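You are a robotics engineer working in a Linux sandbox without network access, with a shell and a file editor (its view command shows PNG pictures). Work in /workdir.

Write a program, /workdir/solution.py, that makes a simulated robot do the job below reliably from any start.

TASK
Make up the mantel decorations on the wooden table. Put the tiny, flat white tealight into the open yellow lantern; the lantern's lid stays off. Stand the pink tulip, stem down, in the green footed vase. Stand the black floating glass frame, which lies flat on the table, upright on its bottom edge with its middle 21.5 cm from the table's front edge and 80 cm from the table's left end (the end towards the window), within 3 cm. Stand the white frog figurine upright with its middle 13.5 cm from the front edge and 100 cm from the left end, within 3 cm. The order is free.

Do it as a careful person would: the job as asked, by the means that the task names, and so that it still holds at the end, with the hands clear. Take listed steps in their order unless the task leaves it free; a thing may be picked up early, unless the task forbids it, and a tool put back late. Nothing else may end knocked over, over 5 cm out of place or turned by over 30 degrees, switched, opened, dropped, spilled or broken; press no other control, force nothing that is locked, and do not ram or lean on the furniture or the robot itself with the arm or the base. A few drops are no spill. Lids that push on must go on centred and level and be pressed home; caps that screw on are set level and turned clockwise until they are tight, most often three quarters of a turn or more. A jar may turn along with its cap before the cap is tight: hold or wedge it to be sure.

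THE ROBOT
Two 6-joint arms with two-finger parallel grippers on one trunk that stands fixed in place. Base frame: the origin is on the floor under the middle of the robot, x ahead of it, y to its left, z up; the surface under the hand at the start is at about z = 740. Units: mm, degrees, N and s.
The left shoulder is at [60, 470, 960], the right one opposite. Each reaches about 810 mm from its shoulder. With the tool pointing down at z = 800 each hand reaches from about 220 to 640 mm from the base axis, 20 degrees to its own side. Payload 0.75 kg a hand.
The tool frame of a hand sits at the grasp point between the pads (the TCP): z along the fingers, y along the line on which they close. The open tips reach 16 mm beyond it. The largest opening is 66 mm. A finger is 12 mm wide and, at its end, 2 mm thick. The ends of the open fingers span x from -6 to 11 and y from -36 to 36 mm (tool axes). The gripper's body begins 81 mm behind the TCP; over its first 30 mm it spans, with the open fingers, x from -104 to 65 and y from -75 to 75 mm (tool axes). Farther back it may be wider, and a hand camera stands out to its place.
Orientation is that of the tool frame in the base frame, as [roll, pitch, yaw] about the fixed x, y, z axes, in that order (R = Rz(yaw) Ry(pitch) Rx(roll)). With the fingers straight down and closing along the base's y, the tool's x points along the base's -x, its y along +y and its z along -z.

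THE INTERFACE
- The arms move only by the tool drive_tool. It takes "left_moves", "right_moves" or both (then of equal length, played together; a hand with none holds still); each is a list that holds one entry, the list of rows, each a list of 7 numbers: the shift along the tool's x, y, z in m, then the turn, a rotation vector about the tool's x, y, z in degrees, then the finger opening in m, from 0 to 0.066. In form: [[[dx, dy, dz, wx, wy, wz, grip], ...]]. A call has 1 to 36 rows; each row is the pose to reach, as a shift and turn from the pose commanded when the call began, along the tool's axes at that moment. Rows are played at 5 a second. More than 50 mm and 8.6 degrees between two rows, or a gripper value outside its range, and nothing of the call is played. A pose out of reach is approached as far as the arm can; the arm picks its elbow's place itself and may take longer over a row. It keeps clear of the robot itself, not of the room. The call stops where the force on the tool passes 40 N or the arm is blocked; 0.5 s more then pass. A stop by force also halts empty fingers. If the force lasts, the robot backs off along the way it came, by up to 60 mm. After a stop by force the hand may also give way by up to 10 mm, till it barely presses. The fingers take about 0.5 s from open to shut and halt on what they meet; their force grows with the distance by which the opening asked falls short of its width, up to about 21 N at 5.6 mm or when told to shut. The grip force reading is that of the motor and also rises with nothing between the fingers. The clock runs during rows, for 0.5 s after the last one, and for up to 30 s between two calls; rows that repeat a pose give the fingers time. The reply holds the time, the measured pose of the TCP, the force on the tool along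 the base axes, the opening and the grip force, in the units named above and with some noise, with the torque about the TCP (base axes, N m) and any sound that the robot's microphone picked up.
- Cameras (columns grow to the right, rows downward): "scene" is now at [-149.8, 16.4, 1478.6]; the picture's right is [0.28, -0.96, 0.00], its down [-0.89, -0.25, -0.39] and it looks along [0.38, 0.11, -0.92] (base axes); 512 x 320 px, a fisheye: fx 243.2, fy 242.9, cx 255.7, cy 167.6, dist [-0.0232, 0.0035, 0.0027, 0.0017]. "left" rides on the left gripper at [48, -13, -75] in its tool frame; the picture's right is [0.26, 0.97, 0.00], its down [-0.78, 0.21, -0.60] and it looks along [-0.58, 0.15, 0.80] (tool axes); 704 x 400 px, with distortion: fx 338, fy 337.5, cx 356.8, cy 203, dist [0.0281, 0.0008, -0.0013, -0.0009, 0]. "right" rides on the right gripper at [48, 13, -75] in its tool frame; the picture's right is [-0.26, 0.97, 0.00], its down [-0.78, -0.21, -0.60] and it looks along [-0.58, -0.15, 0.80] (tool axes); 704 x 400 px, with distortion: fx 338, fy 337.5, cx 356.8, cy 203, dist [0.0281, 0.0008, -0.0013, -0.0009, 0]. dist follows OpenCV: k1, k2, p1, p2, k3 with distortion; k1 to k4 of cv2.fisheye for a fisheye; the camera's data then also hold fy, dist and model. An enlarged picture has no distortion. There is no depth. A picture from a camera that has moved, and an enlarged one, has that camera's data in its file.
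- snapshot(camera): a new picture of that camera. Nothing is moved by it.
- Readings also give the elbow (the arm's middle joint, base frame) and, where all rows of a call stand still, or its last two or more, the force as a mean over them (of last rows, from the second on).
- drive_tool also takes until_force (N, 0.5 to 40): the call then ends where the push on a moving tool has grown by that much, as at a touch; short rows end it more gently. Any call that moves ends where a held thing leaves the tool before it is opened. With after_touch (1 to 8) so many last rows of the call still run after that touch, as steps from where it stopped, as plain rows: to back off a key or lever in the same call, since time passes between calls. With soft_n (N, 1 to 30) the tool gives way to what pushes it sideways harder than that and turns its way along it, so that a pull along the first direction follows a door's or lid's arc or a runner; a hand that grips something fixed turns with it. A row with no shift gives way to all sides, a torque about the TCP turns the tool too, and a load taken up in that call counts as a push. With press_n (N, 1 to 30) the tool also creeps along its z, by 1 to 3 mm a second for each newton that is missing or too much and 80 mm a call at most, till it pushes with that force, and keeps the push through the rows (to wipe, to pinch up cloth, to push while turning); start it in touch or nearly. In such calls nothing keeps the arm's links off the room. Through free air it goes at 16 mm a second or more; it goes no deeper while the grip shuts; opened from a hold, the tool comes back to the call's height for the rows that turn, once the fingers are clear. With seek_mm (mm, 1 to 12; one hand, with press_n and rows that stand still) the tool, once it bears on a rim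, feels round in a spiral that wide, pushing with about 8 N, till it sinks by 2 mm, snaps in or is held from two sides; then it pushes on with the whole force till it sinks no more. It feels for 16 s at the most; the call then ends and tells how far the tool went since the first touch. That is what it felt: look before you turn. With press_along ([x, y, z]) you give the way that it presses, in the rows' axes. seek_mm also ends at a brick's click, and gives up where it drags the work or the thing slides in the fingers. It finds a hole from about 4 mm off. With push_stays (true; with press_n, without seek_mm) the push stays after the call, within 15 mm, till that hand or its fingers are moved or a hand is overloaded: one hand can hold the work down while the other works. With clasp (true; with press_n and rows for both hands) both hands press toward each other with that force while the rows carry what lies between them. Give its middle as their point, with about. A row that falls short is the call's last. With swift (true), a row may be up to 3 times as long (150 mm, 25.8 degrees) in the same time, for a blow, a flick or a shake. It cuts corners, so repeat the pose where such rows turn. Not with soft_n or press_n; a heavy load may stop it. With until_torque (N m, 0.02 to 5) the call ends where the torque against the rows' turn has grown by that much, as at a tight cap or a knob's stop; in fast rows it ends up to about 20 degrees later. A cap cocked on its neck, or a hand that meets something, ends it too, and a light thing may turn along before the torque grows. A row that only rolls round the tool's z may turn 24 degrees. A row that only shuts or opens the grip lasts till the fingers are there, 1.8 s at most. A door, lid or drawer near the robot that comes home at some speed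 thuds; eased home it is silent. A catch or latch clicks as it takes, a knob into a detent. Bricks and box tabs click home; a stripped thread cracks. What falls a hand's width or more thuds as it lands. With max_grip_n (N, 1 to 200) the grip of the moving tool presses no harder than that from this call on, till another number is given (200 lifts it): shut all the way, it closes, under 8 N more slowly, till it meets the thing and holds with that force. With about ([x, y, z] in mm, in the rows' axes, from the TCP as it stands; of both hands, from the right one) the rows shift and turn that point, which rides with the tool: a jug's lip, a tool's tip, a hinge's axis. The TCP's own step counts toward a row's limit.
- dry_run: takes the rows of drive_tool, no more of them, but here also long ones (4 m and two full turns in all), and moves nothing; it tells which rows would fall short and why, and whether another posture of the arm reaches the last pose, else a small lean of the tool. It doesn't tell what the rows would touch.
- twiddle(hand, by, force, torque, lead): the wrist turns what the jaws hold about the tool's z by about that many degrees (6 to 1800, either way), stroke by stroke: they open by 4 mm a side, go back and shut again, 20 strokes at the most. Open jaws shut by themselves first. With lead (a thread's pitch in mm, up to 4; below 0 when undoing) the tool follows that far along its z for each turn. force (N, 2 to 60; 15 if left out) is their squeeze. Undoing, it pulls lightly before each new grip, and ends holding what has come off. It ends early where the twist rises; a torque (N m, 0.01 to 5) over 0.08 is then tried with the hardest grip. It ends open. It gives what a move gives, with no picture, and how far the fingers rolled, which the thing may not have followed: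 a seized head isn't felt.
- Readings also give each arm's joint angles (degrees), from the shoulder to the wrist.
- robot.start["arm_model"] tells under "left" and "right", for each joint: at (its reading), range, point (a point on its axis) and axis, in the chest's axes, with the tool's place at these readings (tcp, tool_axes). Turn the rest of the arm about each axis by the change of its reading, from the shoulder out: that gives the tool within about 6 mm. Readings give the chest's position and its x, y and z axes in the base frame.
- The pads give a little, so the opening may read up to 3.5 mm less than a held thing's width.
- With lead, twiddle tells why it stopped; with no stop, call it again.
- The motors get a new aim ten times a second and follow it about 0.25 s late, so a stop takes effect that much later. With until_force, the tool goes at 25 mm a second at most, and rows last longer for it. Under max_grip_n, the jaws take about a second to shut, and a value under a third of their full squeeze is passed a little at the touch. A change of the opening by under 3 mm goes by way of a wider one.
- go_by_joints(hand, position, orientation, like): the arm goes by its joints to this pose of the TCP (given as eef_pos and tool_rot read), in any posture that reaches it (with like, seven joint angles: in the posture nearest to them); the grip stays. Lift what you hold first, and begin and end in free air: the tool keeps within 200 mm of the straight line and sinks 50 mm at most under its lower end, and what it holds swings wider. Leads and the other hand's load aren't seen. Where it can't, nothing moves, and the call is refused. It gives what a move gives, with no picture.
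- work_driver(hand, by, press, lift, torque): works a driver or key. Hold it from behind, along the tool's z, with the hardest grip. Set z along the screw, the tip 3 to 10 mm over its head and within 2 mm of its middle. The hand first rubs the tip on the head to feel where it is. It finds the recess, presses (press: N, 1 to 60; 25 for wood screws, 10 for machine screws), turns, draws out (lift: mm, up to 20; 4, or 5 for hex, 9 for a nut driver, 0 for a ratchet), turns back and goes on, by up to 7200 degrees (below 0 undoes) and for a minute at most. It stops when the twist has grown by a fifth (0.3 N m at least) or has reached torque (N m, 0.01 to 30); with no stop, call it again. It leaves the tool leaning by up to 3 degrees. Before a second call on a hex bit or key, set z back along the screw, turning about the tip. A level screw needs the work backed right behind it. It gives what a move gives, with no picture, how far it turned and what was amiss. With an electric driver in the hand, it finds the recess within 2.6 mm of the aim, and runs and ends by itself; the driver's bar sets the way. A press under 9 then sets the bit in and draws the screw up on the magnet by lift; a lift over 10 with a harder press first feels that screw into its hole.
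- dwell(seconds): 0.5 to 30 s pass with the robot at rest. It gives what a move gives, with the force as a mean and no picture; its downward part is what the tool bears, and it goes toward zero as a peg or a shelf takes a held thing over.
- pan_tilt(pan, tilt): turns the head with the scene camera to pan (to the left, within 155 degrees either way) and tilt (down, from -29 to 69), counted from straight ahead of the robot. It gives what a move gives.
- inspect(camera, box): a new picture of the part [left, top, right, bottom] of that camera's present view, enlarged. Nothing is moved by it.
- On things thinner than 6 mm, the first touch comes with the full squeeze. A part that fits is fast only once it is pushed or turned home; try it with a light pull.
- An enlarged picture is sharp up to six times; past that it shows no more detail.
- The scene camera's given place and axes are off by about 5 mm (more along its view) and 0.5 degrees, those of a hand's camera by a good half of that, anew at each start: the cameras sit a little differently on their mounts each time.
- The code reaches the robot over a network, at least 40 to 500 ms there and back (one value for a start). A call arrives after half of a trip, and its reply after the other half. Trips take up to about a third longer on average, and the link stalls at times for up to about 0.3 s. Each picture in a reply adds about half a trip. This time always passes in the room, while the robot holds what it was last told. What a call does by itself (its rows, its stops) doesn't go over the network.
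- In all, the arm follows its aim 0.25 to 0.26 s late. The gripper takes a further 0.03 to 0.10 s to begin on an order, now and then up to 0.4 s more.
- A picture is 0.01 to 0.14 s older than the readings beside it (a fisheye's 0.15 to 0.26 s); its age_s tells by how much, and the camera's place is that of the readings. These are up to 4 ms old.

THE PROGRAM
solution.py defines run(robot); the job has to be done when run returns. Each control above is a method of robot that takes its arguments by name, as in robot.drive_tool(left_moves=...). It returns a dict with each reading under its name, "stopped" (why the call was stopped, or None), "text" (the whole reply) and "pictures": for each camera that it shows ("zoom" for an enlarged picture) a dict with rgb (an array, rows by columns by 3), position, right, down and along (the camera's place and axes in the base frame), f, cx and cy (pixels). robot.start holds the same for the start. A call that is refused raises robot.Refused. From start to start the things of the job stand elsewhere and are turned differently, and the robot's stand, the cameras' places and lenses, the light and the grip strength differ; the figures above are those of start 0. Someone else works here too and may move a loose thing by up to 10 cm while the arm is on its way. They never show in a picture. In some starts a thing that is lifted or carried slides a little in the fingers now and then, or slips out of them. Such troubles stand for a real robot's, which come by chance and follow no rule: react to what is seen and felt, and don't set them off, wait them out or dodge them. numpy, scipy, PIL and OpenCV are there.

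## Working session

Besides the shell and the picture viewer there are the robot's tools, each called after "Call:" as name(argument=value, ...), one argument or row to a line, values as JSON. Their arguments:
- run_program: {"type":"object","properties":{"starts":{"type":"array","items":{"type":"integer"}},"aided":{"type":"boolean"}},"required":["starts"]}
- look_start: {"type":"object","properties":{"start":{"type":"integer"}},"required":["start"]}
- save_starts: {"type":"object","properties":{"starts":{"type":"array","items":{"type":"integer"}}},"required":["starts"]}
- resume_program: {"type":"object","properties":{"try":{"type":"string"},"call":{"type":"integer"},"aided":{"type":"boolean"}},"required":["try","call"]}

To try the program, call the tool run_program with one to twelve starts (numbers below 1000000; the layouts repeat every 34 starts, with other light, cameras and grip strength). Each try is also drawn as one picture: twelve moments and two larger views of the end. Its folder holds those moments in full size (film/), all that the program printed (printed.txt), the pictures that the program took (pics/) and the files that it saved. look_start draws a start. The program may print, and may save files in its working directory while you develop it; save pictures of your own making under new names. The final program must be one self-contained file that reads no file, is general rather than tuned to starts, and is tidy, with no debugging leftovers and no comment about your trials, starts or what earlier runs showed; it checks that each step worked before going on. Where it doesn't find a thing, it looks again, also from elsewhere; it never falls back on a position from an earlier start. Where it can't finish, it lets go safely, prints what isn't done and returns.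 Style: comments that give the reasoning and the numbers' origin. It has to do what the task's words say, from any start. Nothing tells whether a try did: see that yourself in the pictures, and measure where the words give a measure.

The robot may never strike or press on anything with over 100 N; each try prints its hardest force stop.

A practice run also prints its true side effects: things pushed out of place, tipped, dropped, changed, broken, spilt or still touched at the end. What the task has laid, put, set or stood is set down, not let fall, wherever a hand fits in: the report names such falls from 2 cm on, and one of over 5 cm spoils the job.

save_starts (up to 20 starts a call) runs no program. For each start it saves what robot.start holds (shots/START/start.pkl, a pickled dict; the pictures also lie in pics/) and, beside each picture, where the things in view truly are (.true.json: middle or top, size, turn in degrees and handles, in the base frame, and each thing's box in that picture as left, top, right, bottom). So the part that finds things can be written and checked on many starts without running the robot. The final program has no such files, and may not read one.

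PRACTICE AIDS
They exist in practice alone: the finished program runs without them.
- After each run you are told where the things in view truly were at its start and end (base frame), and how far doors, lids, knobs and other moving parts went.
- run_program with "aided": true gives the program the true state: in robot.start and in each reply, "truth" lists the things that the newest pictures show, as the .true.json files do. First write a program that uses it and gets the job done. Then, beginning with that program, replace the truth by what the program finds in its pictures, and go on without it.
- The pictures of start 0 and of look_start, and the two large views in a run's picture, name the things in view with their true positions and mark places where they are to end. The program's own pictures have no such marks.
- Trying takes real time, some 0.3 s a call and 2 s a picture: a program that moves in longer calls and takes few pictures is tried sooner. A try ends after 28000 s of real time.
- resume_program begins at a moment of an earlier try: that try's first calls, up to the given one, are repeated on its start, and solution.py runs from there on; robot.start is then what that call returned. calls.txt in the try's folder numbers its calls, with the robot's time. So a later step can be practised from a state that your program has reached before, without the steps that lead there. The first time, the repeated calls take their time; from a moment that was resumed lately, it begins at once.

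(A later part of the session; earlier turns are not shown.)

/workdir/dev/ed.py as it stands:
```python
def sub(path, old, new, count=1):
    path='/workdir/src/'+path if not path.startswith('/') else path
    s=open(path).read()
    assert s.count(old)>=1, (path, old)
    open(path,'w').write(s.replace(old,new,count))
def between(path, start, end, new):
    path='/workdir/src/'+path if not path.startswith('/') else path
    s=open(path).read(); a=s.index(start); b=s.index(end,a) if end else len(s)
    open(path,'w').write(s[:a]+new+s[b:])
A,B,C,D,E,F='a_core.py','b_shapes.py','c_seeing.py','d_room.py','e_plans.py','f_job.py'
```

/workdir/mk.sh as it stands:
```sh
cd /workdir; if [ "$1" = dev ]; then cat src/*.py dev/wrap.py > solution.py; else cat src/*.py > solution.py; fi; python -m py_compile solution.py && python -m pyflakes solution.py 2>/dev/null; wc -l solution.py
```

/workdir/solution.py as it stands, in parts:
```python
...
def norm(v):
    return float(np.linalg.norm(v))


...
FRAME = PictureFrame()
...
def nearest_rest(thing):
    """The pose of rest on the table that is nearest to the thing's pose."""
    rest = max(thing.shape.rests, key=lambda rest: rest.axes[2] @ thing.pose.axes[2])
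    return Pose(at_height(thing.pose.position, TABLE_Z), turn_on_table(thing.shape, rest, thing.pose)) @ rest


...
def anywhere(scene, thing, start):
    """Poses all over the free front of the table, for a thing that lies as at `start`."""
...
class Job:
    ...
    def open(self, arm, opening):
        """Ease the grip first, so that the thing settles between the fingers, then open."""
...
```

```bash
cd /workdir; ls runs | tail -4; for s in 217 220; do echo == $s; grep -v "upd.*moved [0-4] \|follow miss\|_done\|look_at\|held_tulip\|look_down" runs/041_start$s/log.txt | cut -c1-230 | sed -n 3,46p; done; grep -n "def put_back" -A 26 src/f_job.py
```

```text
040_start224
040_start225
041_start217
041_start220
== 217
  178 #70        truth tealight [285.0, 371.0, 748.0] -> [320.0, 331.0, 748.0] yaw 48.0 tilt 0
  179 #71        truth tealight [320.0, 331.0, 748.0] -> [340.0, 307.0, 748.0] yaw 48.0 tilt 0
  180 #74        upd tealight seen err [ 6.4 -2.4] moved 86 yaw 0
  180 #74    come_in tealight gap 18 tilt 0 n8 q[23, 15, 142, 0, 23, -7] miss [-0.8 -0.9 47.9] F [10.5 -5.6 -6.6] -> False (15s)
  197 #90    come_in tealight gap 18 tilt 0 n5 q[30, 23, 125, 0, 32, 30] miss [-0.7 -1.8  0.2] F [-4.3  0.2  7.4] -> True (25s)
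  198 #91   take  -> left w 36.2 grasp [-0.2 -0.4 18.6] (69s)
  200 #92      held tealight in tool [ 6.6  1.4 10.1] tilt 0 w 36.2 z 820
  207 #93      held tealight in tool [ 6.  -2.9 10.2] tilt 0 w 36.2 z 1024
  207 #93  put_tealight TROUBLE forced
  213 #95      held tealight in tool [ 5.7  2.  10.8] tilt 1 w 36.2 z 900
  218 #97   put back tealight {'name': 'tealight', 'centre': [295.0, 198.0, 749.0], 'size': [38.0, 38.0, 17.0], 'yaw': 48.0, 'tilt': 0, 'foot_top_z': [741.0, 758.0]}
  224 #102   release [[317.0, -496.0, 790.0], 0] -> None (9s)
  231 #114  recover  -> None (66s)
  256 #132    come_in tealight gap 18 tilt 0 n10 q[48, 27, 117, 0, 36, 3] miss [ 0.2 -1.8  0.2] F [-5.4  5.   6.6] -> True (36s)
  258 #133   take  -> left w 36.2 grasp [ 0.1 -0.5 19.2] (58s)
  261 #134      held tealight in tool [ 5.4 -3.  11.3] tilt 0 w 36.2 z 904
  266 #138       upd tulip seen err [10.9 -0.7] moved 5 yaw 1
  275 #145   come_in lantern gap 17 tilt 0 n5 q[40, 40, 48, 0, 92, -5] miss [-0.9 -0.4 -0.9] F [ 14.8 -11.2   6.8] -> True (33s)
  276 #146   SOUND heard: thud
  276 #146      truth tealight [468.0, 126.0, 948.0] -> [468.0, 126.0, 753.0] yaw 48.0 tilt 0
  281 #149  put_tealight  -> None (133s)
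  316 #173    come_in tulip gap 11 tilt 21 n13 q[25, 38, 98, -4, 23, -150] miss [ 0.3 -3.2  2.6] F [-12.5   4.2   6. ] -> True (37s)
  317 #174   take  -> left w 14.9 grasp [ 1.3 -1.4  8. ] (61s)
  328 #177      held tulip in tool [-111.1   -2.5  -29.4] tilt 87 w 14.9 z 939
  343 #179      held tulip in tool [-103.9    4.9  -29.9] tilt 0 w 14.2 z 1196
  343 #179  put_tulip TROUBLE forced
  344 #180  recover TROUBLE there is no room to set the tulip down
  344 #180  real 748
== 220
  206 #83    come_in tealight gap 18 tilt 0 n12 q[53, 26, 120, 0, 35, 98] miss [ 0.7  2.2 -1.3] F [-0.1 -1.1  5.4] -> True (41s)
  207 #84   take  -> left w 36.4 grasp [ 0.6  1.9 16.8] (60s)
  211 #85      held tealight in tool [-3.8 -2.1  7.7] tilt 1 w 36.4 z 933
  217 #86      held tealight in tool [1.7 6.3 7.8] tilt 2 w 36.4 z 1019
  217 #86  put_tealight TROUBLE forced
  226 #88      held tealight in tool [-4.2 -2.3  8.1] tilt 1 w 36.4 z 846
  234 #93   put back tealight {'name': 'tealight', 'centre': [293.0, -1.0, 749.0], 'size': [38.0, 38.0, 17.0], 'yaw': -55.0, 'tilt': 1, 'foot_top_z': [740.0, 758.0]}
  240 #98   release [[393.0, -340.0, 790.0], 0] -> None (11s)
  249 #110  recover  -> None (75s)
  281 #129    come_in tealight gap 18 tilt 0 n5 q[64, 50, 71, 0, 60, 4] miss [ 0.4 -0.9 -0.8] F [-3.   5.2  5.1] -> True (32s)
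  283 #130   take  -> left w 36.8 grasp [ 1.4 -0.3 18.2] (57s)
  285 #131      held tealight in tool [1.2 7.5 9.9] tilt 0 w 36.8 z 810
  301 #141   come_in lantern gap 16 tilt 0 n5 q[41, 27, 71, 0, 82, -3] miss [ 2.3 -0.1 -1. ] F [ 3.2 -2.9  6.4] -> True (27s)
  302 #142   SOUND heard: thud
  302 #142      truth tealight [432.0, 153.0, 948.0] -> [432.0, 153.0, 753.0] yaw -39.0 tilt 0
  307 #145  put_tealight  -> None (125s)
  348 #168    come_in tulip gap 18 tilt 0 n10 q[41, 23, 125, 0, 31, 42] miss [ 1.2 -0.1 -1.4] F [-3.8  3.3  6.1] -> True (31s)
  349 #169       truth silk tulip [416.0, 259.0, 751.0] -> [415.0, 268.0, 751.0] yaw -84.0 tilt 86
  349 #169   take  -> left w 2.3 grasp [-209.4   -3.    10.2] (63s)
  355 #170      held tulip in tool [-104.5   16.3    3.6] tilt 86 w 1.7 z 995
  362 #171      held tulip in tool [-95.4  18.5   3. ] tilt 87 w 1.7 z 874
  372 #177        truth silk tulip [344.0, 158.0, 755.0] -> [355.0, 159.0, 764.0] yaw 5.0 tilt 93
  373 #178        truth silk tulip [355.0, 159.0, 764.0] -> [332.0, 156.0, 757.0] yaw 179.0 tilt 90
  374 #179        truth silk tulip [332.0, 156.0, 757.0] -> [332.0, 157.0, 752.0] yaw 177.0 tilt 87
  377 #180    release [[393.0, -340.0, 790.0], 0] -> None (12s)
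  377 #180   set_down  -> None (15s)
  408 #198    come_in tulip gap 18 tilt 0 n13 q[58, 45, 80, 0, 55, -32] miss [ 1.5 -1.3  0.2] F [-7.2 11.   4.4] -> True (34s)
  409 #199   take  -> left w 18.4 grasp [ 1.7 -1.   7.1] (51s)
  421 #202      held tulip in tool [110.9   3.    5.9] tilt 88 w 15.3 z 902
  428 #203      held tulip in tool [105.4   1.2  11.4] tilt 2 w 15.2 z 1195
  428 #203  put_tulip TROUBLE forced
  439 #205      held tulip in tool [110.2   4.1  10.8] tilt 86 w 15.2 z 866
  445 #208   put back tulip {'name': 'silk tulip', 'centre': [364.0, 351.0, 754.0], 'size': [45.0, 32.0, 262.0], 'yaw': -172.0, 'tilt': 87, 'foot_top_z': [728.0, 780.0]}
  447 #210       truth silk tulip [365.0, 351.0, 754.0] -> [365.0, 351.0, 750.0] yaw -171.0 tilt 86
  451 #213   release [[393.0, -340.0, 790.0], 0] -> None (14s)
  464 #226      upd tulip seen err [-7.1 -4.7] moved 11 yaw -77
  464 #226  recover  -> None (107s)
  504 #247    come_in tulip gap 10 tilt 18 n12 q[37, 23, 126, -20, 14, 158] miss [-0.5  0.9 -1. ] F [-8.1  5.3  5.5] -> True (42s)
  506 #248   take  -> left w 15.2 grasp [-8.6 -0.6  8.6] (67s)
  519 #251      held tulip in tool [-100.9   -5.1   -1.8] tilt 86 w 15.3 z 1002
  525 #252      held tulip in tool [-96.6  -4.8   2. ] tilt 4 w 15.2 z 1180
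  525 #256   come_in vase gap 18 tilt 97 n13 q[-22, 18, 131, 95, 96, 30] miss [  0.5   1.4 185.3] F [-1.7 -2.   2.4] -> False (11s)
  543 #270   come_in vase gap 18 tilt 94 n13 q[-22, 13, 135, 97, 90, 32] miss [-0.4  0.2 -0.2] F [-3.2 -1.3  6.5] -> True (42s)
  548 #274       truth silk tulip [423.0, 396.0, 899.0] -> [425.0, 411.0, 893.0] yaw -170.0 tilt 19
255:    def put_back(self):
256-        """Return the held thing the way it came; if that is barred in mid-air, set it on a free spot nearby."""
257-        hold, arm, thing = self.hold, self.hold.arm, self.hold.thing
258-        try:
259-            arm.follow(arm.trail[::-1], 80, learn=False)
260-            arm.balks.append(arm.q)   # this grasp led nowhere
261-        except Trouble:
262-            thing.pose = arm.pose @ hold.grasp.inverse()
263-            if not hold.lost and thing.points()[:, 2].min() > TABLE_Z + 15:
264-                spots = [(pose, 0.02 * norm(pose.position - thing.pose.position))
265-                         for pose in anywhere(self.scene, thing, nearest_rest(thing))]
266-                arm.lower(self.hover(spots) @ hold.grasp)
267-
268-    def recover(self):
269-        """After trouble: put down what is still held, get the hands clear and look again."""
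270-        hold = self.hold
271-        if hold is not None:
272-            hold.arm.rest()
273-            if not hold.lost:
274-                self.put_back()
275-            self.release(hold.opening, STEP)
276-        self.park()
277-        self.scene.look_everywhere()
278-
279-    # The steps
280-
281-    def put_tealight(self):
```

```bash
cd /workdir; sed -n '/^# forced: first bring/,$p' solution.py > dev/force_putback.py; cat > /tmp/e.py <<'EOF'
exec(open('/workdir/dev/ed.py').read())
sub(F,'''                spots = [(pose, 0.02 * norm(pose.position - thing.pose.position))
                         for pose in anywhere(self.scene, thing, nearest_rest(thing))]
''','''                rest = nearest_rest(thing) if thing.shape is FRAME else hold.source   # a raised frame has to stand
                spots = [(pose, 0.02 * norm(pose.position - thing.pose.position))
                         for pose in anywhere(self.scene, thing, rest)]
''')
EOF
python /tmp/e.py; sh mk.sh dev; echo >> solution.py; cat dev/force_putback.py >> solution.py; tail -16 solution.py
```

```text
2362 solution.py
    except Exception: print(_tb.format_exc())
    _log('real %.0f'%(_time.time()-t0)); _LOG.close()

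# forced: first bring of tealight and tulip fails, and the way back is barred at once
_seen=set(); _br=Job.bring; _pb=Job.put_back
def _bring(s,vessel,planner,halt,look,spared=()):
    if vessel.name not in _seen:
        _seen.add(vessel.name); h=s.hold
        s.go(h.arm,h.mover(),planner(s.scene,h.arm.side,h.grasp).path[-1]); raise Trouble('forced')
    return _br(s,vessel,planner,halt,look,spared)
Job.bring=_bring
def _put_back(s):
    a=s.hold.arm
    def once(*x,**k): del a.follow; raise Trouble('barred')
    a.follow=once; _pb(s); _log('put back',s.hold.thing.name,_S['truth'].get(_NAMES[s.hold.thing.name]))
Job.put_back=_put_back
```

Call:
run_program(
  starts=[217,219],
  aided=true,
)

```text
start 217: the program ran to its end; ended at 587 s after 320 calls; force stops 0; side effects: none; picture: runs/042_start217/film.png
truly, at the start (base frame, mm): tealight middle [285.0, 371.0, 748.0], turned 40.0 degrees; ceramic lantern middle [470.0, 127.0, 848.0], turned 89.0 degrees; silk tulip middle [416.0, 259.0, 751.0], turned -90.0 degrees; footed vase middle [421.0, 423.0, 828.0], turned -13.0 degrees; floating frame middle [404.0, -180.0, 755.0], turned 90.0 degrees; framing table top [575.0, -150.0, 740.0], turned -90.0 degrees; frog figurine middle [317.0, -496.0, 790.0], turned -90.0 degrees; glazed poppy photo middle [403.0, -180.0, 756.0], turned 90.0 degrees; floating frame pane middle [403.0, -180.0, 754.0], turned 90.0 degrees
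truly, at the end (base frame, mm): tealight middle [470.0, 128.0, 753.0], turned 54.0 degrees; ceramic lantern middle [470.0, 127.0, 848.0], turned 89.0 degrees; silk tulip middle [416.0, 439.0, 893.0], turned -144.0 degrees; footed vase middle [421.0, 423.0, 828.0], turned -13.0 degrees; floating frame middle [466.0, -51.0, 854.0], turned 90.0 degrees; frog figurine middle [388.0, -250.0, 790.0], turned -90.0 degrees
truly, parts that move: green candle key slides from 0 (shut) to 2 (open) mm: -0 at the start, -0 to -0 on the way, -0 at the end; cream candle key slides from 0 (shut) to 2 (open) mm: -0 at the start, -0 to -0 on the way, -0 at the end; minute hand turns from 0 (shut) to 360 (open) degrees: 0 at the start, 0 to 0 on the way, 0 at the end; second hand turns from 0 (shut) to 360 (open) degrees: -0 at the start, -0 to -0 on the way, -0 at the end; hour hand turns from 0 (shut) to 360 (open) degrees: -0 at the start, -0 to -0 on the way, -0 at the end; left framing table drawer slides from 0 (shut) to 685 (open) mm: 0 at the start, 0 to 0 on the way, 0 at the end; winding key turns from 0 (shut) to 360 (open) degrees: 0 at the start, 0 to 0 on the way, 0 at the end; right framing table drawer slides from 0 (shut) to 685 (open) mm: 0 at the start, 0 to 0 on the way, 0 at the end
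Putting the tealight into the lantern: forced.
Putting the tulip into the vase: forced.
All four decorations are in place.

start 219: the program ran to its end; ended at 562 s after 306 calls; force stops 0; side effects: none; picture: runs/042_start219/film.png
truly, at the start (base frame, mm): tealight middle [338.0, 351.0, 748.0], turned 172.0 degrees; ceramic lantern middle [455.0, 124.0, 848.0], turned -105.0 degrees; silk tulip middle [466.0, 259.0, 751.0], turned -90.0 degrees; footed vase middle [511.0, 446.0, 828.0], turned -110.0 degrees; floating frame middle [454.0, -180.0, 755.0], turned 90.0 degrees; framing table top [625.0, -150.0, 740.0], turned -90.0 degrees; frog figurine middle [519.0, -491.0, 790.0], turned -90.0 degrees; glazed poppy photo middle [453.0, -180.0, 756.0], turned 90.0 degrees; floating frame pane middle [453.0, -180.0, 754.0], turned 90.0 degrees
truly, at the end (base frame, mm): tealight middle [455.0, 123.0, 753.0], turned -168.0 degrees; ceramic lantern middle [455.0, 124.0, 848.0], turned -105.0 degrees; silk tulip middle [510.0, 462.0, 892.0], turned -162.0 degrees; footed vase middle [511.0, 446.0, 828.0], turned -110.0 degrees; floating frame middle [519.0, -53.0, 854.0], turned 90.0 degrees; frog figurine middle [439.0, -256.0, 790.0], turned -89.0 degrees
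truly, parts that move: green candle key slides from 0 (shut) to 2 (open) mm: -0 at the start, -0 to -0 on the way, -0 at the end; minute hand turns from 0 (shut) to 360 (open) degrees: 0 at the start, 0 to 0 on the way, 0 at the end; hour hand turns from 0 (shut) to 360 (open) degrees: -0 at the start, -0 to -0 on the way, -0 at the end; cream candle key slides from 0 (shut) to 2 (open) mm: -0 at the start, -0 to -0 on the way, -0 at the end; left framing table drawer slides from 0 (shut) to 685 (open) mm: 0 at the start, 0 to 0 on the way, 0 at the end; second hand turns from 0 (shut) to 360 (open) degrees: -0 at the start, -0 to -0 on the way, -0 at the end; winding key turns from 0 (shut) to 360 (open) degrees: 0 at the start, 0 to 0 on the way, 0 at the end; right framing table drawer slides from 0 (shut) to 685 (open) mm: 0 at the start, 0 to 0 on the way, 0 at the end
Putting the tealight into the lantern: forced.
Putting the tulip into the vase: forced.
All four decorations are in place.
```

```bash
cd /workdir; sh mk.sh; cp -r src src_v4 2>/dev/null; grep -n -i "truth\|pickle\|open(\|forced\|debug\|trial\|earlier\|TODO" solution.py; awk 'length>120{print FNR": "length}' solution.py; grep -n "print(" solution.py; tail -12 solution.py; md5sum solution.py; ls runs | sed 's/.*start//' | sort -n | uniq | tr '\n' ' '
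```

```text
2260 solution.py
1979:            self.open(arm, pick.opening)
1984:    def open(self, arm, opening):
2003:            self.open(hold.arm, opening)
2095:        self.open(arm, hold.width + 5)
2247:                print(f"Putting {name}: {trouble}.")
2258:        print(f"Stopping: {trouble}.")
2260:    print("Not done: putting " + "; ".join(left) + "." if left else "All four decorations are in place.")
                self.recover()


def run(robot):
    job = None
    try:
        job = Job(get_ready(robot))
        job.work()
    except (Trouble, robot.Refused) as trouble:
        print(f"Stopping: {trouble}.")
    left = [name for name in STEPS if job is None or name not in job.finished]
    print("Not done: putting " + "; ".join(left) + "." if left else "All four decorations are in place.")
41d47477df62b0fdb463735d6fc1d3d3  solution.py
0 1 3 7 102 103 104 105 106 107 108 109 110 111 112 113 114 115 116 117 118 119 120 121 122 123 124 125 126 127 128 129 130 131 132 133 134 135 136 148 150 201 202 203 204 205 206 207 208 209 210 211 212 213 214 215 216 217 218 219 220 221 222 223 224 225 
```

```bash
cd /workdir; sed -i 's/self\.open(/self.open_fingers(/; s/def open(self/def open_fingers(self/' src/f_job.py; sh mk.sh; grep -n "open(\|open_fingers(" solution.py; md5sum solution.py
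```

```text
2260 solution.py
1979:            self.open_fingers(arm, pick.opening)
1984:    def open_fingers(self, arm, opening):
2003:            self.open_fingers(hold.arm, opening)
2095:        self.open_fingers(arm, hold.width + 5)
98f03fa0bd152812a2fe3723bdddc01a  solution.py
```

Call:
run_program(
  starts=[226,227,228,229,230,231,232,233,234,235,236,237],
)

```text
start 226: the program ran to its end; ended at 448 s after 228 calls; force stops 0; side effects: none; picture: runs/043_start226/film.png
truly, at the start (base frame, mm): tealight middle [340.0, 350.0, 748.0], turned -90.0 degrees; ceramic lantern middle [409.0, 186.0, 848.0], turned -38.0 degrees; silk tulip middle [416.0, 309.0, 751.0], turned -90.0 degrees; footed vase middle [380.0, 479.0, 828.0], turned -45.0 degrees; floating frame middle [404.0, -130.0, 755.0], turned 90.0 degrees; framing table top [575.0, -100.0, 740.0], turned -90.0 degrees; frog figurine middle [402.0, -329.0, 790.0], turned -90.0 degrees; glazed poppy photo middle [403.0, -130.0, 756.0], turned 90.0 degrees; floating frame pane middle [403.0, -130.0, 754.0], turned 90.0 degrees
truly, at the end (base frame, mm): tealight middle [409.0, 187.0, 753.0], turned -33.0 degrees; ceramic lantern middle [409.0, 186.0, 848.0], turned -38.0 degrees; silk tulip middle [375.0, 501.0, 898.0], turned -147.0 degrees; footed vase middle [380.0, 479.0, 828.0], turned -45.0 degrees; floating frame middle [469.0, -4.0, 854.0], turned 90.0 degrees; frog figurine middle [386.0, -206.0, 790.0], turned -90.0 degrees
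truly, parts that move: green candle key slides from 0 (shut) to 2 (open) mm: -0 at the start, -0 to -0 on the way, -0 at the end; cream candle key slides from 0 (shut) to 2 (open) mm: -0 at the start, -0 to -0 on the way, -0 at the end; left framing table drawer slides from 0 (shut) to 685 (open) mm: 0 at the start, 0 to 0 on the way, 0 at the end; minute hand turns from 0 (shut) to 360 (open) degrees: 0 at the start, 0 to 0 on the way, 0 at the end; second hand turns from 0 (shut) to 360 (open) degrees: -0 at the start, -0 to -0 on the way, -0 at the end; hour hand turns from 0 (shut) to 360 (open) degrees: -0 at the start, -0 to -0 on the way, -0 at the end; right framing table drawer slides from 0 (shut) to 685 (open) mm: 0 at the start, 0 to 0 on the way, 0 at the end
All four decorations are in place.

start 227: the program ran to its end; ended at 664 s after 349 calls; force stops 0; side effects: none; picture: runs/043_start227/film.png
truly, at the start (base frame, mm): tealight middle [398.0, 246.0, 748.0], turned -89.0 degrees; ceramic lantern middle [511.0, 180.0, 848.0], turned 3.0 degrees; silk tulip middle [466.0, 309.0, 751.0], turned -90.0 degrees; footed vase middle [430.0, 468.0, 828.0], turned 1.0 degrees; floating frame middle [454.0, -130.0, 755.0], turned 90.0 degrees; framing table top [625.0, -100.0, 740.0], turned -90.0 degrees; frog figurine middle [424.0, -391.0, 790.0], turned -90.0 degrees; glazed poppy photo middle [453.0, -130.0, 756.0], turned 90.0 degrees; floating frame pane middle [453.0, -130.0, 754.0], turned 90.0 degrees
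truly, at the end (base frame, mm): tealight middle [513.0, 180.0, 753.0], turned -43.0 degrees; ceramic lantern middle [511.0, 180.0, 848.0], turned 3.0 degrees; silk tulip middle [439.0, 450.0, 892.0], turned -176.0 degrees; footed vase middle [430.0, 468.0, 828.0], turned 1.0 degrees; floating frame middle [522.0, 1.0, 854.0], turned 91.0 degrees; framing table top [625.0, -100.0, 740.0], turned -90.0 degrees; frog figurine middle [438.0, -202.0, 790.0], turned -76.0 degrees
truly, parts that move: green candle key slides from 0 (shut) to 2 (open) mm: -0 at the start, -0 to -0 on the way, -0 at the end; minute hand turns from 0 (shut) to 360 (open) degrees: 0 at the start, 0 to 0 on the way, 0 at the end; hour hand turns from 0 (shut) to 360 (open) degrees: -0 at the start, -0 to -0 on the way, -0 at the end; cream candle key slides from 0 (shut) to 2 (open) mm: -0 at the start, -0 to -0 on the way, -0 at the end; left framing table drawer slides from 0 (shut) to 685 (open) mm: 0 at the start, 0 to 0 on the way, 0 at the end; small frame easel leg turns from 0 (shut) to 32 (open) degrees: -0 at the start, -0 to -0 on the way, -0 at the end; second hand turns from 0 (shut) to 360 (open) degrees: -0 at the start, -0 to -0 on the way, -0 at the end; small spray bottle trigger turns from 0 (shut) to 20 (open) degrees: -0 at the start, -0 to -0 on the way, -0 at the end
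Putting the frame upright at its place: the right arm was stopped: stopped in row 1 (right hand): the held thing left the tool; the commanded pose is now the measured one.
Putting the frog at its place: the right arm fell short of its aim.
All four decorations are in place.

start 228: the program ran to its end; ended at 538 s after 296 calls; force stops 0; side effects: none; picture: runs/043_start228/film.png
truly, at the start (base frame, mm): tealight middle [279.0, 490.0, 748.0], turned -73.0 degrees; ceramic lantern middle [314.0, 237.0, 848.0], turned -126.0 degrees; silk tulip middle [366.0, 359.0, 751.0], turned -90.0 degrees; footed vase middle [426.0, 543.0, 828.0], turned 3.0 degrees; floating frame middle [354.0, -80.0, 755.0], turned 90.0 degrees; framing table top [525.0, -50.0, 740.0], turned -90.0 degrees; frog figurine middle [387.0, -319.0, 790.0], turned -90.0 degrees; top rail middle [580.0, -300.0, 957.0], turned 78.0 degrees; flameless candle middle [530.0, 370.0, 791.0], turned -90.0 degrees; glazed beach photo middle [580.0, -300.0, 853.0], turned 78.0 degrees
truly, at the end (base frame, mm): tealight middle [314.0, 239.0, 753.0], turned -89.0 degrees; ceramic lantern middle [314.0, 237.0, 848.0], turned -126.0 degrees; silk tulip middle [418.0, 557.0, 893.0], turned -131.0 degrees; footed vase middle [426.0, 543.0, 828.0], turned 3.0 degrees; floating frame middle [417.0, 47.0, 854.0], turned 90.0 degrees; framing table top [525.0, -50.0, 740.0], turned -90.0 degrees; frog figurine middle [341.0, -144.0, 790.0], turned -137.0 degrees
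truly, parts that move: green candle key slides from 0 (shut) to 2 (open) mm: -0 at the start, -0 to -0 on the way, -0 at the end; cream candle key slides from 0 (shut) to 2 (open) mm: -0 at the start, -0 to -0 on the way, -0 at the end; minute hand turns from 0 (shut) to 360 (open) degrees: 0 at the start, 0 to 0 on the way, 0 at the end; hour hand turns from 0 (shut) to 360 (open) degrees: -0 at the start, -0 to -0 on the way, -0 at the end; second hand turns from 0 (shut) to 360 (open) degrees: -0 at the start, -0 to -0 on the way, -0 at the end; winding key turns from 0 (shut) to 360 (open) degrees: 0 at the start, 0 to 0 on the way, 0 at the end
Putting the frog at its place: the right arm fell short of its aim.
All four decorations are in place.

start 229: the program ran to its end; ended at 427 s after 218 calls; force stops 0; side effects: none; picture: runs/043_start229/film.png
truly, at the start (base frame, mm): tealight middle [298.0, 336.0, 748.0], turned -110.0 degrees; ceramic lantern middle [345.0, 150.0, 848.0], turned -68.0 degrees; silk tulip middle [416.0, 259.0, 751.0], turned -90.0 degrees; footed vase middle [368.0, 446.0, 828.0], turned -75.0 degrees; floating frame middle [404.0, -180.0, 755.0], turned 90.0 degrees; framing table top [575.0, -150.0, 740.0], turned -90.0 degrees; frog figurine middle [289.0, -343.0, 790.0], turned -90.0 degrees; glazed poppy photo middle [403.0, -180.0, 756.0], turned 90.0 degrees; floating frame pane middle [403.0, -180.0, 754.0], turned 90.0 degrees
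truly, at the end (base frame, mm): tealight middle [345.0, 152.0, 753.0], turned -73.0 degrees; ceramic lantern middle [345.0, 150.0, 848.0], turned -68.0 degrees; silk tulip middle [359.0, 460.0, 893.0], turned -125.0 degrees; footed vase middle [368.0, 446.0, 828.0], turned -75.0 degrees; floating frame middle [467.0, -52.0, 854.0], turned 90.0 degrees; frog figurine middle [387.0, -253.0, 790.0], turned -90.0 degrees
truly, parts that move: green candle key slides from 0 (shut) to 2 (open) mm: -0 at the start, -0 to -0 on the way, -0 at the end; cream candle key slides from 0 (shut) to 2 (open) mm: -0 at the start, -0 to -0 on the way, -0 at the end; minute hand turns from 0 (shut) to 360 (open) degrees: 0 at the start, 0 to 0 on the way, 0 at the end; hour hand turns from 0 (shut) to 360 (open) degrees: -0 at the start, -0 to -0 on the way, -0 at the end; left framing table drawer slides from 0 (shut) to 685 (open) mm: 0 at the start, 0 to 0 on the way, 0 at the end; second hand turns from 0 (shut) to 360 (open) degrees: -0 at the start, -0 to -0 on the way, -0 at the end; winding key turns from 0 (shut) to 360 (open) degrees: 0 at the start, 0 to 0 on the way, 0 at the end; right framing table drawer slides from 0 (shut) to 685 (open) mm: 0 at the start, 0 to 0 on the way, 0 at the end
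All four decorations are in place.

start 230: the program ran to its end; ended at 521 s after 272 calls; force stops 0; side effects: none; picture: runs/043_start230/film.png
truly, at the start (base frame, mm): tealight middle [369.0, 58.0, 748.0], turned -173.0 degrees; ceramic lantern middle [509.0, 39.0, 848.0], turned -108.0 degrees; silk tulip middle [466.0, 159.0, 751.0], turned -90.0 degrees; footed vase middle [524.0, 311.0, 828.0], turned 98.0 degrees; floating frame middle [454.0, -280.0, 755.0], turned 90.0 degrees; framing table top [625.0, -250.0, 740.0], turned -90.0 degrees; frog figurine middle [408.0, -439.0, 790.0], turned -90.0 degrees; lantern lid middle [450.0, 500.0, 790.0], turned -90.0 degrees; minute hand middle [617.0, 546.0, 826.0], turned to 0.0 degrees (shut 0.0, open 360.0); hour hand middle [619.0, 560.0, 822.0], turned to -0.0 degrees (shut 0.0, open 360.0); glazed poppy photo middle [453.0, -280.0, 756.0], turned 90.0 degrees; floating frame pane middle [453.0, -280.0, 754.0], turned 90.0 degrees; mantel clock middle [650.0, 555.0, 809.0], turned -90.0 degrees
truly, at the end (base frame, mm): tealight middle [507.0, 38.0, 753.0], turned -142.0 degrees; ceramic lantern middle [509.0, 39.0, 848.0], turned -108.0 degrees; silk tulip middle [515.0, 313.0, 898.0], turned -142.0 degrees; footed vase middle [524.0, 311.0, 828.0], turned 98.0 degrees; floating frame middle [517.0, -152.0, 854.0], turned 91.0 degrees; framing table top [625.0, -250.0, 740.0], turned -90.0 degrees; frog figurine middle [438.0, -354.0, 790.0], turned -91.0 degrees
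truly, parts that move: minute hand turns from 0 (shut) to 360 (open) degrees: 0 at the start, 0 to 0 on the way, 0 at the end; hour hand turns from 0 (shut) to 360 (open) degrees: -0 at the start, -0 to -0 on the way, -0 at the end; cream candle key slides from 0 (shut) to 2 (open) mm: -0 at the start, -0 to -0 on the way, -0 at the end; green candle key slides from 0 (shut) to 2 (open) mm: -0 at the start, -0 to -0 on the way, -0 at the end; left framing table drawer slides from 0 (shut) to 685 (open) mm: 0 at the start, 0 to 0 on the way, 0 at the end; second hand turns from 0 (shut) to 360 (open) degrees: -0 at the start, -0 to -0 on the way, -0 at the end; winding key turns from 0 (shut) to 360 (open) degrees: 0 at the start, 0 to 0 on the way, 0 at the end; right framing table drawer slides from 0 (shut) to 685 (open) mm: 0 at the start, 0 to 0 on the way, 0 at the end
All four decorations are in place.

start 231: the program ran to its end; ended at 445 s after 229 calls; force stops 0; side effects: none; picture: runs/043_start231/film.png
truly, at the start (base frame, mm): tealight middle [321.0, 231.0, 748.0], turned 74.0 degrees; ceramic lantern middle [428.0, 167.0, 848.0], turned -90.0 degrees; silk tulip middle [466.0, 309.0, 751.0], turned -90.0 degrees; footed vase middle [439.0, 471.0, 828.0], turned 165.0 degrees; floating frame middle [454.0, -130.0, 755.0], turned 90.0 degrees; framing table top [625.0, -100.0, 740.0], turned -90.0 degrees; frog figurine middle [485.0, -313.0, 790.0], turned -90.0 degrees; glazed poppy photo middle [453.0, -130.0, 756.0], turned 90.0 degrees; floating frame pane middle [453.0, -130.0, 754.0], turned 90.0 degrees
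truly, at the end (base frame, mm): tealight middle [427.0, 166.0, 753.0], turned -75.0 degrees; ceramic lantern middle [428.0, 167.0, 848.0], turned -90.0 degrees; silk tulip middle [459.0, 482.0, 898.0], turned -145.0 degrees; footed vase middle [439.0, 471.0, 828.0], turned 165.0 degrees; floating frame middle [518.0, 0.0, 854.0], turned 97.0 degrees; framing table top [625.0, -100.0, 740.0], turned -90.0 degrees; frog figurine middle [437.0, -200.0, 790.0], turned -90.0 degrees
truly, parts that move: green candle key slides from 0 (shut) to 2 (open) mm: -0 at the start, -0 to -0 on the way, -0 at the end; minute hand turns from 0 (shut) to 360 (open) degrees: 0 at the start, 0 to 0 on the way, 0 at the end; hour hand turns from 0 (shut) to 360 (open) degrees: -0 at the start, -0 to -0 on the way, -0 at the end; cream candle key slides from 0 (shut) to 2 (open) mm: -0 at the start, -0 to -0 on the way, -0 at the end; left framing table drawer slides from 0 (shut) to 685 (open) mm: 0 at the start, 0 to 0 on the way, 0 at the end; right framing table drawer slides from 0 (shut) to 685 (open) mm: 0 at the start, 0 to 0 on the way, 0 at the end
All four decorations are in place.

start 232: the program ran to its end; ended at 432 s after 227 calls; force stops 0; side effects: none; picture: runs/043_start232/film.png
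truly, at the start (base frame, mm): tealight middle [298.0, 402.0, 748.0], turned 88.0 degrees; ceramic lantern middle [411.0, 183.0, 848.0], turned 116.0 degrees; silk tulip middle [416.0, 309.0, 751.0], turned -90.0 degrees; footed vase middle [419.0, 464.0, 828.0], turned 82.0 degrees; floating frame middle [404.0, -130.0, 755.0], turned 90.0 degrees; framing table top [575.0, -100.0, 740.0], turned -90.0 degrees; frog figurine middle [515.0, -293.0, 790.0], turned -90.0 degrees; top rail middle [630.0, -350.0, 957.0], turned 78.0 degrees
truly, at the end (base frame, mm): tealight middle [414.0, 182.0, 753.0], turned 148.0 degrees; ceramic lantern middle [411.0, 183.0, 848.0], turned 116.0 degrees; silk tulip middle [408.0, 483.0, 897.0], turned -125.0 degrees; footed vase middle [419.0, 464.0, 828.0], turned 82.0 degrees; floating frame middle [464.0, 1.0, 854.0], turned 90.0 degrees; frog figurine middle [386.0, -203.0, 790.0], turned -89.0 degrees
truly, parts that move: green candle key slides from 0 (shut) to 2 (open) mm: -0 at the start, -0 to -0 on the way, -0 at the end; cream candle key slides from 0 (shut) to 2 (open) mm: -0 at the start, -0 to -0 on the way, -0 at the end; minute hand turns from 0 (shut) to 360 (open) degrees: 0 at the start, 0 to 0 on the way, 0 at the end; second hand turns from 0 (shut) to 360 (open) degrees: -0 at the start, -0 to -0 on the way, -0 at the end; hour hand turns from 0 (shut) to 360 (open) degrees: -0 at the start, -0 to -0 on the way, -0 at the end; left framing table drawer slides from 0 (shut) to 685 (open) mm: 0 at the start, 0 to 0 on the way, 0 at the end; right framing table drawer slides from 0 (shut) to 685 (open) mm: 0 at the start, 0 to 0 on the way, 0 at the end
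All four decorations are in place.

start 233: the program ran to its end; ended at 455 s after 249 calls; force stops 1, the hardest at 40 N; side effects: none; picture: runs/043_start233/film.png
truly, at the start (base frame, mm): tealight middle [415.0, 317.0, 748.0], turned -172.0 degrees; ceramic lantern middle [467.0, 122.0, 848.0], turned 98.0 degrees; silk tulip middle [466.0, 259.0, 751.0], turned -90.0 degrees; footed vase middle [359.0, 423.0, 828.0], turned -175.0 degrees; floating frame middle [454.0, -180.0, 755.0], turned 90.0 degrees; framing table top [625.0, -150.0, 740.0], turned -90.0 degrees; frog figurine middle [370.0, -401.0, 790.0], turned -90.0 degrees; glazed poppy photo middle [453.0, -180.0, 756.0], turned 90.0 degrees; floating frame pane middle [453.0, -180.0, 754.0], turned 90.0 degrees
truly, at the end (base frame, mm): tealight middle [464.0, 122.0, 753.0], turned 23.0 degrees; ceramic lantern middle [467.0, 122.0, 848.0], turned 98.0 degrees; silk tulip middle [431.0, 421.0, 892.0], turned -154.0 degrees; footed vase middle [435.0, 406.0, 828.0], turned 177.0 degrees; floating frame middle [519.0, -54.0, 854.0], turned 89.0 degrees; frog figurine middle [437.0, -255.0, 790.0], turned -89.0 degrees
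truly, parts that move: green candle key slides from 0 (shut) to 2 (open) mm: -0 at the start, -0 to -0 on the way, -0 at the end; minute hand turns from 0 (shut) to 360 (open) degrees: 0 at the start, 0 to 0 on the way, 0 at the end; second hand turns from 0 (shut) to 360 (open) degrees: -0 at the start, -0 to -0 on the way, -0 at the end; hour hand turns from 0 (shut) to 360 (open) degrees: -0 at the start, -0 to -0 on the way, -0 at the end; cream candle key slides from 0 (shut) to 2 (open) mm: -0 at the start, -0 to -0 on the way, -0 at the end; left framing table drawer slides from 0 (shut) to 685 (open) mm: 0 at the start, 0 to 0 on the way, 0 at the end; right framing table drawer slides from 0 (shut) to 685 (open) mm: 0 at the start, 0 to 0 on the way, 0 at the end
Putting the tealight into the lantern: the left arm was stopped: stopped in row 17 (left hand): the force on the tool passed its limit at 40 N (the readings are from after the stop); the commanded pose is now the measured one.
All four decorations are in place.

start 234: the program ran to its end; ended at 564 s after 259 calls; force stops 0; side effects: none; picture: runs/043_start234/film.png
truly, at the start (base frame, mm): tealight middle [301.0, 192.0, 748.0], turned 20.0 degrees; ceramic lantern middle [420.0, 150.0, 848.0], turned -90.0 degrees; silk tulip middle [366.0, 259.0, 751.0], turned -90.0 degrees; footed vase middle [396.0, 433.0, 828.0], turned -34.0 degrees; floating frame middle [354.0, -180.0, 755.0], turned 90.0 degrees; framing table top [525.0, -150.0, 740.0], turned -90.0 degrees; frog figurine middle [321.0, -509.0, 790.0], turned -90.0 degrees; glazed poppy photo middle [353.0, -180.0, 756.0], turned 90.0 degrees; floating frame pane middle [353.0, -180.0, 754.0],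 turned 90.0 degrees; top rail middle [457.0, -180.0, 755.0], turned 90.0 degrees
truly, at the end (base frame, mm): tealight middle [418.0, 148.0, 753.0], turned -54.0 degrees; ceramic lantern middle [420.0, 150.0, 848.0], turned -90.0 degrees; silk tulip middle [386.0, 453.0, 897.0], turned -128.0 degrees; footed vase middle [396.0, 433.0, 828.0], turned -34.0 degrees; floating frame middle [414.0, -53.0, 854.0], turned 90.0 degrees; frog figurine middle [338.0, -254.0, 790.0], turned -89.0 degrees; lantern lid middle [350.0, 600.0, 790.0], turned -90.0 degrees
truly, parts that move: cream candle key slides from 0 (shut) to 2 (open) mm: -0 at the start, -0 to -0 on the way, -0 at the end; minute hand turns from 0 (shut) to 360 (open) degrees: 0 at the start, 0 to 0 on the way, 0 at the end; second hand turns from 0 (shut) to 360 (open) degrees: -0 at the start, -0 to -0 on the way, -0 at the end; hour hand turns from 0 (shut) to 360 (open) degrees: -0 at the start, -0 to -0 on the way, -0 at the end; green candle key slides from 0 (shut) to 2 (open) mm: -0 at the start, -0 to -0 on the way, -0 at the end; walnut frame easel leg turns from 0 (shut) to 32 (open) degrees: -0 at the start, -0 to -0 on the way, -0 at the end; winding key turns from 0 (shut) to 360 (open) degrees: 0 at the start, 0 to 0 on the way, 0 at the end; right framing table drawer slides from 0 (shut) to 685 (open) mm: 0 at the start, 0 to 0 on the way, 0 at the end
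All four decorations are in place.

start 235: the program ran to its end; ended at 532 s after 268 calls; force stops 0; side effects: none; picture: runs/043_start235/film.png
truly, at the start (base frame, mm): tealight middle [415.0, 365.0, 748.0], turned -93.0 degrees; ceramic lantern middle [369.0, 191.0, 848.0], turned 7.0 degrees; silk tulip middle [416.0, 309.0, 751.0], turned -90.0 degrees; footed vase middle [410.0, 460.0, 828.0], turned -92.0 degrees; floating frame middle [404.0, -130.0, 755.0], turned 90.0 degrees; framing table top [575.0, -100.0, 740.0], turned -90.0 degrees; frog figurine middle [311.0, -293.0, 790.0], turned -90.0 degrees; top rail middle [630.0, -350.0, 957.0], turned 78.0 degrees
truly, at the end (base frame, mm): tealight middle [370.0, 192.0, 753.0], turned -62.0 degrees; ceramic lantern middle [369.0, 191.0, 848.0], turned 7.0 degrees; silk tulip middle [403.0, 475.0, 892.0], turned -140.0 degrees; footed vase middle [410.0, 460.0, 828.0], turned -92.0 degrees; floating frame middle [468.0, 1.0, 854.0], turned 89.0 degrees; framing table top [575.0, -100.0, 740.0], turned -90.0 degrees; frog figurine middle [390.0, -201.0, 790.0], turned -75.0 degrees
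truly, parts that move: green candle key slides from 0 (shut) to 2 (open) mm: -0 at the start, -0 to -0 on the way, -0 at the end; cream candle key slides from 0 (shut) to 2 (open) mm: -0 at the start, -0 to -0 on the way, -0 at the end; left framing table drawer slides from 0 (shut) to 685 (open) mm: 0 at the start, 0 to 0 on the way, 0 at the end; minute hand turns from 0 (shut) to 360 (open) degrees: 0 at the start, 0 to 0 on the way, 0 at the end; right framing table drawer slides from 0 (shut) to 685 (open) mm: 0 at the start, 0 to 0 on the way, 0 at the end
Putting the frog at its place: the frog has tipped over.
All four decorations are in place.

start 236: the program ran to its end; ended at 518 s after 242 calls; force stops 0; side effects: none; picture: runs/043_start236/film.png
truly, at the start (base frame, mm): tealight middle [317.0, 193.0, 748.0], turned -45.0 degrees; ceramic lantern middle [420.0, 150.0, 848.0], turned -90.0 degrees; silk tulip middle [366.0, 259.0, 751.0], turned -90.0 degrees; footed vase middle [314.0, 390.0, 828.0], turned 177.0 degrees; floating frame middle [354.0, -180.0, 755.0], turned 90.0 degrees; framing table top [525.0, -150.0, 740.0], turned -90.0 degrees; frog figurine middle [390.0, -491.0, 790.0], turned -90.0 degrees; glazed poppy photo middle [353.0, -180.0, 756.0], turned 90.0 degrees; floating frame pane middle [353.0, -180.0, 754.0], turned 90.0 degrees; top rail middle [457.0, -180.0, 755.0], turned 90.0 degrees
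truly, at the end (base frame, mm): tealight middle [418.0, 150.0, 753.0], turned -150.0 degrees; ceramic lantern middle [420.0, 150.0, 848.0], turned -90.0 degrees; silk tulip middle [319.0, 413.0, 898.0], turned -171.0 degrees; footed vase middle [314.0, 390.0, 828.0], turned 177.0 degrees; floating frame middle [416.0, -52.0, 854.0], turned 90.0 degrees; frog figurine middle [338.0, -252.0, 790.0], turned -90.0 degrees; lantern lid middle [350.0, 600.0, 790.0], turned -90.0 degrees
truly, parts that move: cream candle key slides from 0 (shut) to 2 (open) mm: -0 at the start, -0 to -0 on the way, -0 at the end; minute hand turns from 0 (shut) to 360 (open) degrees: 0 at the start, 0 to 0 on the way, 0 at the end; hour hand turns from 0 (shut) to 360 (open) degrees: -0 at the start, -0 to -0 on the way, -0 at the end; green candle key slides from 0 (shut) to 2 (open) mm: -0 at the start, -0 to -0 on the way, -0 at the end; walnut frame easel leg turns from 0 (shut) to 32 (open) degrees: -0 at the start, -0 to -0 on the way, -0 at the end; right framing table drawer slides from 0 (shut) to 685 (open) mm: 0 at the start, 0 to 0 on the way, 0 at the end; power key slides from 0 (shut) to 2 (open) mm: -0 at the start, -0 to -0 on the way, -0 at the end
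All four decorations are in place.

start 237: the program ran to its end; ended at 436 s after 223 calls; force stops 0; side effects: none; picture: runs/043_start237/film.png
truly, at the start (base frame, mm): tealight middle [310.0, 229.0, 748.0], turned 150.0 degrees; ceramic lantern middle [423.0, 181.0, 848.0], turned 162.0 degrees; silk tulip middle [416.0, 309.0, 751.0], turned -90.0 degrees; footed vase middle [328.0, 459.0, 828.0], turned -72.0 degrees; floating frame middle [404.0, -130.0, 755.0], turned 90.0 degrees; framing table top [575.0, -100.0, 740.0], turned -90.0 degrees; frog figurine middle [370.0, -399.0, 790.0], turned -90.0 degrees; glazed poppy photo middle [403.0, -130.0, 756.0], turned 90.0 degrees; floating frame pane middle [403.0, -130.0, 754.0], turned 90.0 degrees
truly, at the end (base frame, mm): tealight middle [422.0, 180.0, 753.0], turned -179.0 degrees; ceramic lantern middle [423.0, 181.0, 848.0], turned 162.0 degrees; silk tulip middle [347.0, 457.0, 892.0], turned -108.0 degrees; footed vase middle [328.0, 459.0, 828.0], turned -72.0 degrees; floating frame middle [467.0, -4.0, 854.0], turned 89.0 degrees; framing table top [575.0, -100.0, 740.0], turned -90.0 degrees; frog figurine middle [387.0, -207.0, 790.0], turned -91.0 degrees
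truly, parts that move: green candle key slides from 0 (shut) to 2 (open) mm: -0 at the start, -0 to -0 on the way, -0 at the end; minute hand turns from 0 (shut) to 360 (open) degrees: 0 at the start, 0 to 0 on the way, 0 at the end; second hand turns from 0 (shut) to 360 (open) degrees: -0 at the start, -0 to -0 on the way, -0 at the end; hour hand turns from 0 (shut) to 360 (open) degrees: -0 at the start, -0 to -0 on the way, -0 at the end; cream candle key slides from 0 (shut) to 2 (open) mm: -0 at the start, -0 to -0 on the way, -0 at the end; left framing table drawer slides from 0 (shut) to 685 (open) mm: 0 at the start, 0 to 0 on the way, 0 at the end; right framing table drawer slides from 0 (shut) to 685 (open) mm: 0 at the start, 0 to 0 on the way, 0 at the end
All four decorations are in place.
```

```bash
cd /workdir; cp solution.py solution_043.py; sed -n 58,100p runs/043_start233/calls.txt | tr '\n' ';'; echo; ls runs/043_start233/pics | grep png | sed -n 28,60p | tr '\n' ' '
```

```text
58 140.8 s inspect;59 140.9 s inspect;60 141.0 s inspect;61 141.1 s inspect;62 162.4 s inspect;63 162.6 s inspect;64 165.6 s inspect;65 165.8 s inspect;66 172.7 s drive_tool;67 173.5 s go_by_joints;68 177.6 s drive_tool;69 177.7 s inspect;70 177.8 s inspect;71 177.9 s inspect;72 178.0 s inspect;73 178.1 s inspect;74 178.2 s inspect;75 178.3 s inspect;76 178.4 s inspect;77 178.4 s inspect;78 178.5 s inspect;79 182.1 s inspect;80 182.2 s inspect;81 183.7 s inspect;82 183.9 s inspect;83 190.6 s drive_tool;84 191.8 s drive_tool;85 191.8 s snapshot;86 192.0 s inspect;87 192.1 s inspect;88 196.5 s drive_tool;89 197.5 s drive_tool;90 198.4 s drive_tool;91 199.4 s drive_tool;92 199.5 s snapshot;93 199.6 s inspect;94 199.7 s inspect;95 202.2 s drive_tool;96 203.2 s drive_tool;97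 204.2 s drive_tool;98 205.2 s drive_tool;99 206.5 s drive_tool;100 207.7 s drive_tool;
061_right.png 065_right.png 069_zoom.png 071_zoom.png 072_zoom.png 073_zoom.png 074_zoom.png 075_zoom.png 076_zoom.png 077_zoom.png 078_zoom.png 079_zoom.png 080_zoom.png 082_zoom.png 083_zoom.png 084_zoom.png 089_zoom.png 090_zoom.png 091_zoom.png 092_zoom.png 093_zoom.png 094_zoom.png 095_zoom.png 096_zoom.png 097_zoom.png 098_zoom.png 099_zoom.png 101_zoom.png 102_zoom.png 103_zoom.png 107_left.png 108_zoom.png 109_zoom.png 
```

View /workdir/runs/043_start233/film.png

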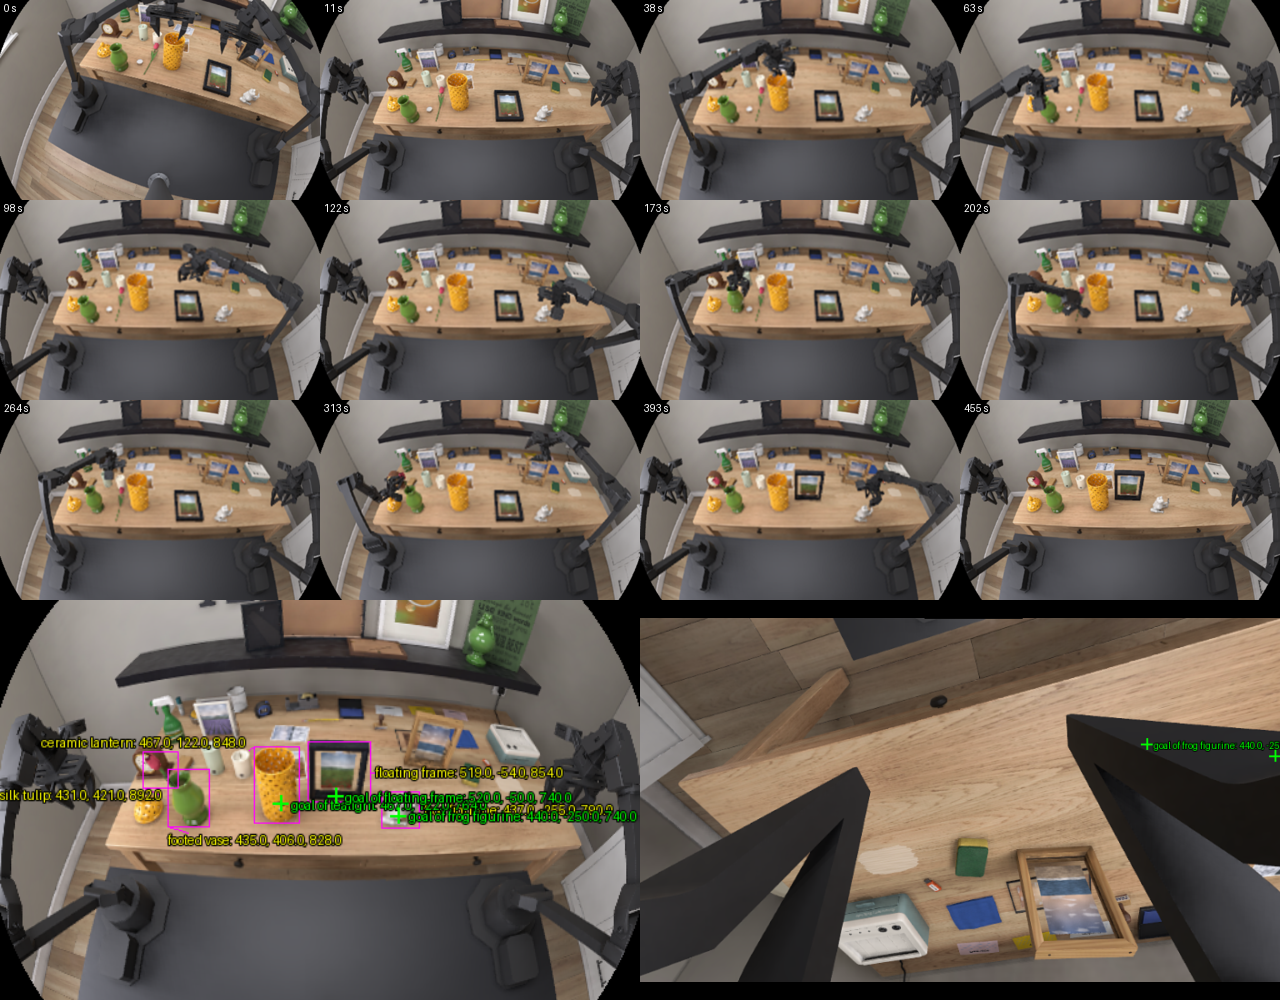

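```bash
cd /workdir; sh mk.sh dev
```

```text
2362 solution.py
```

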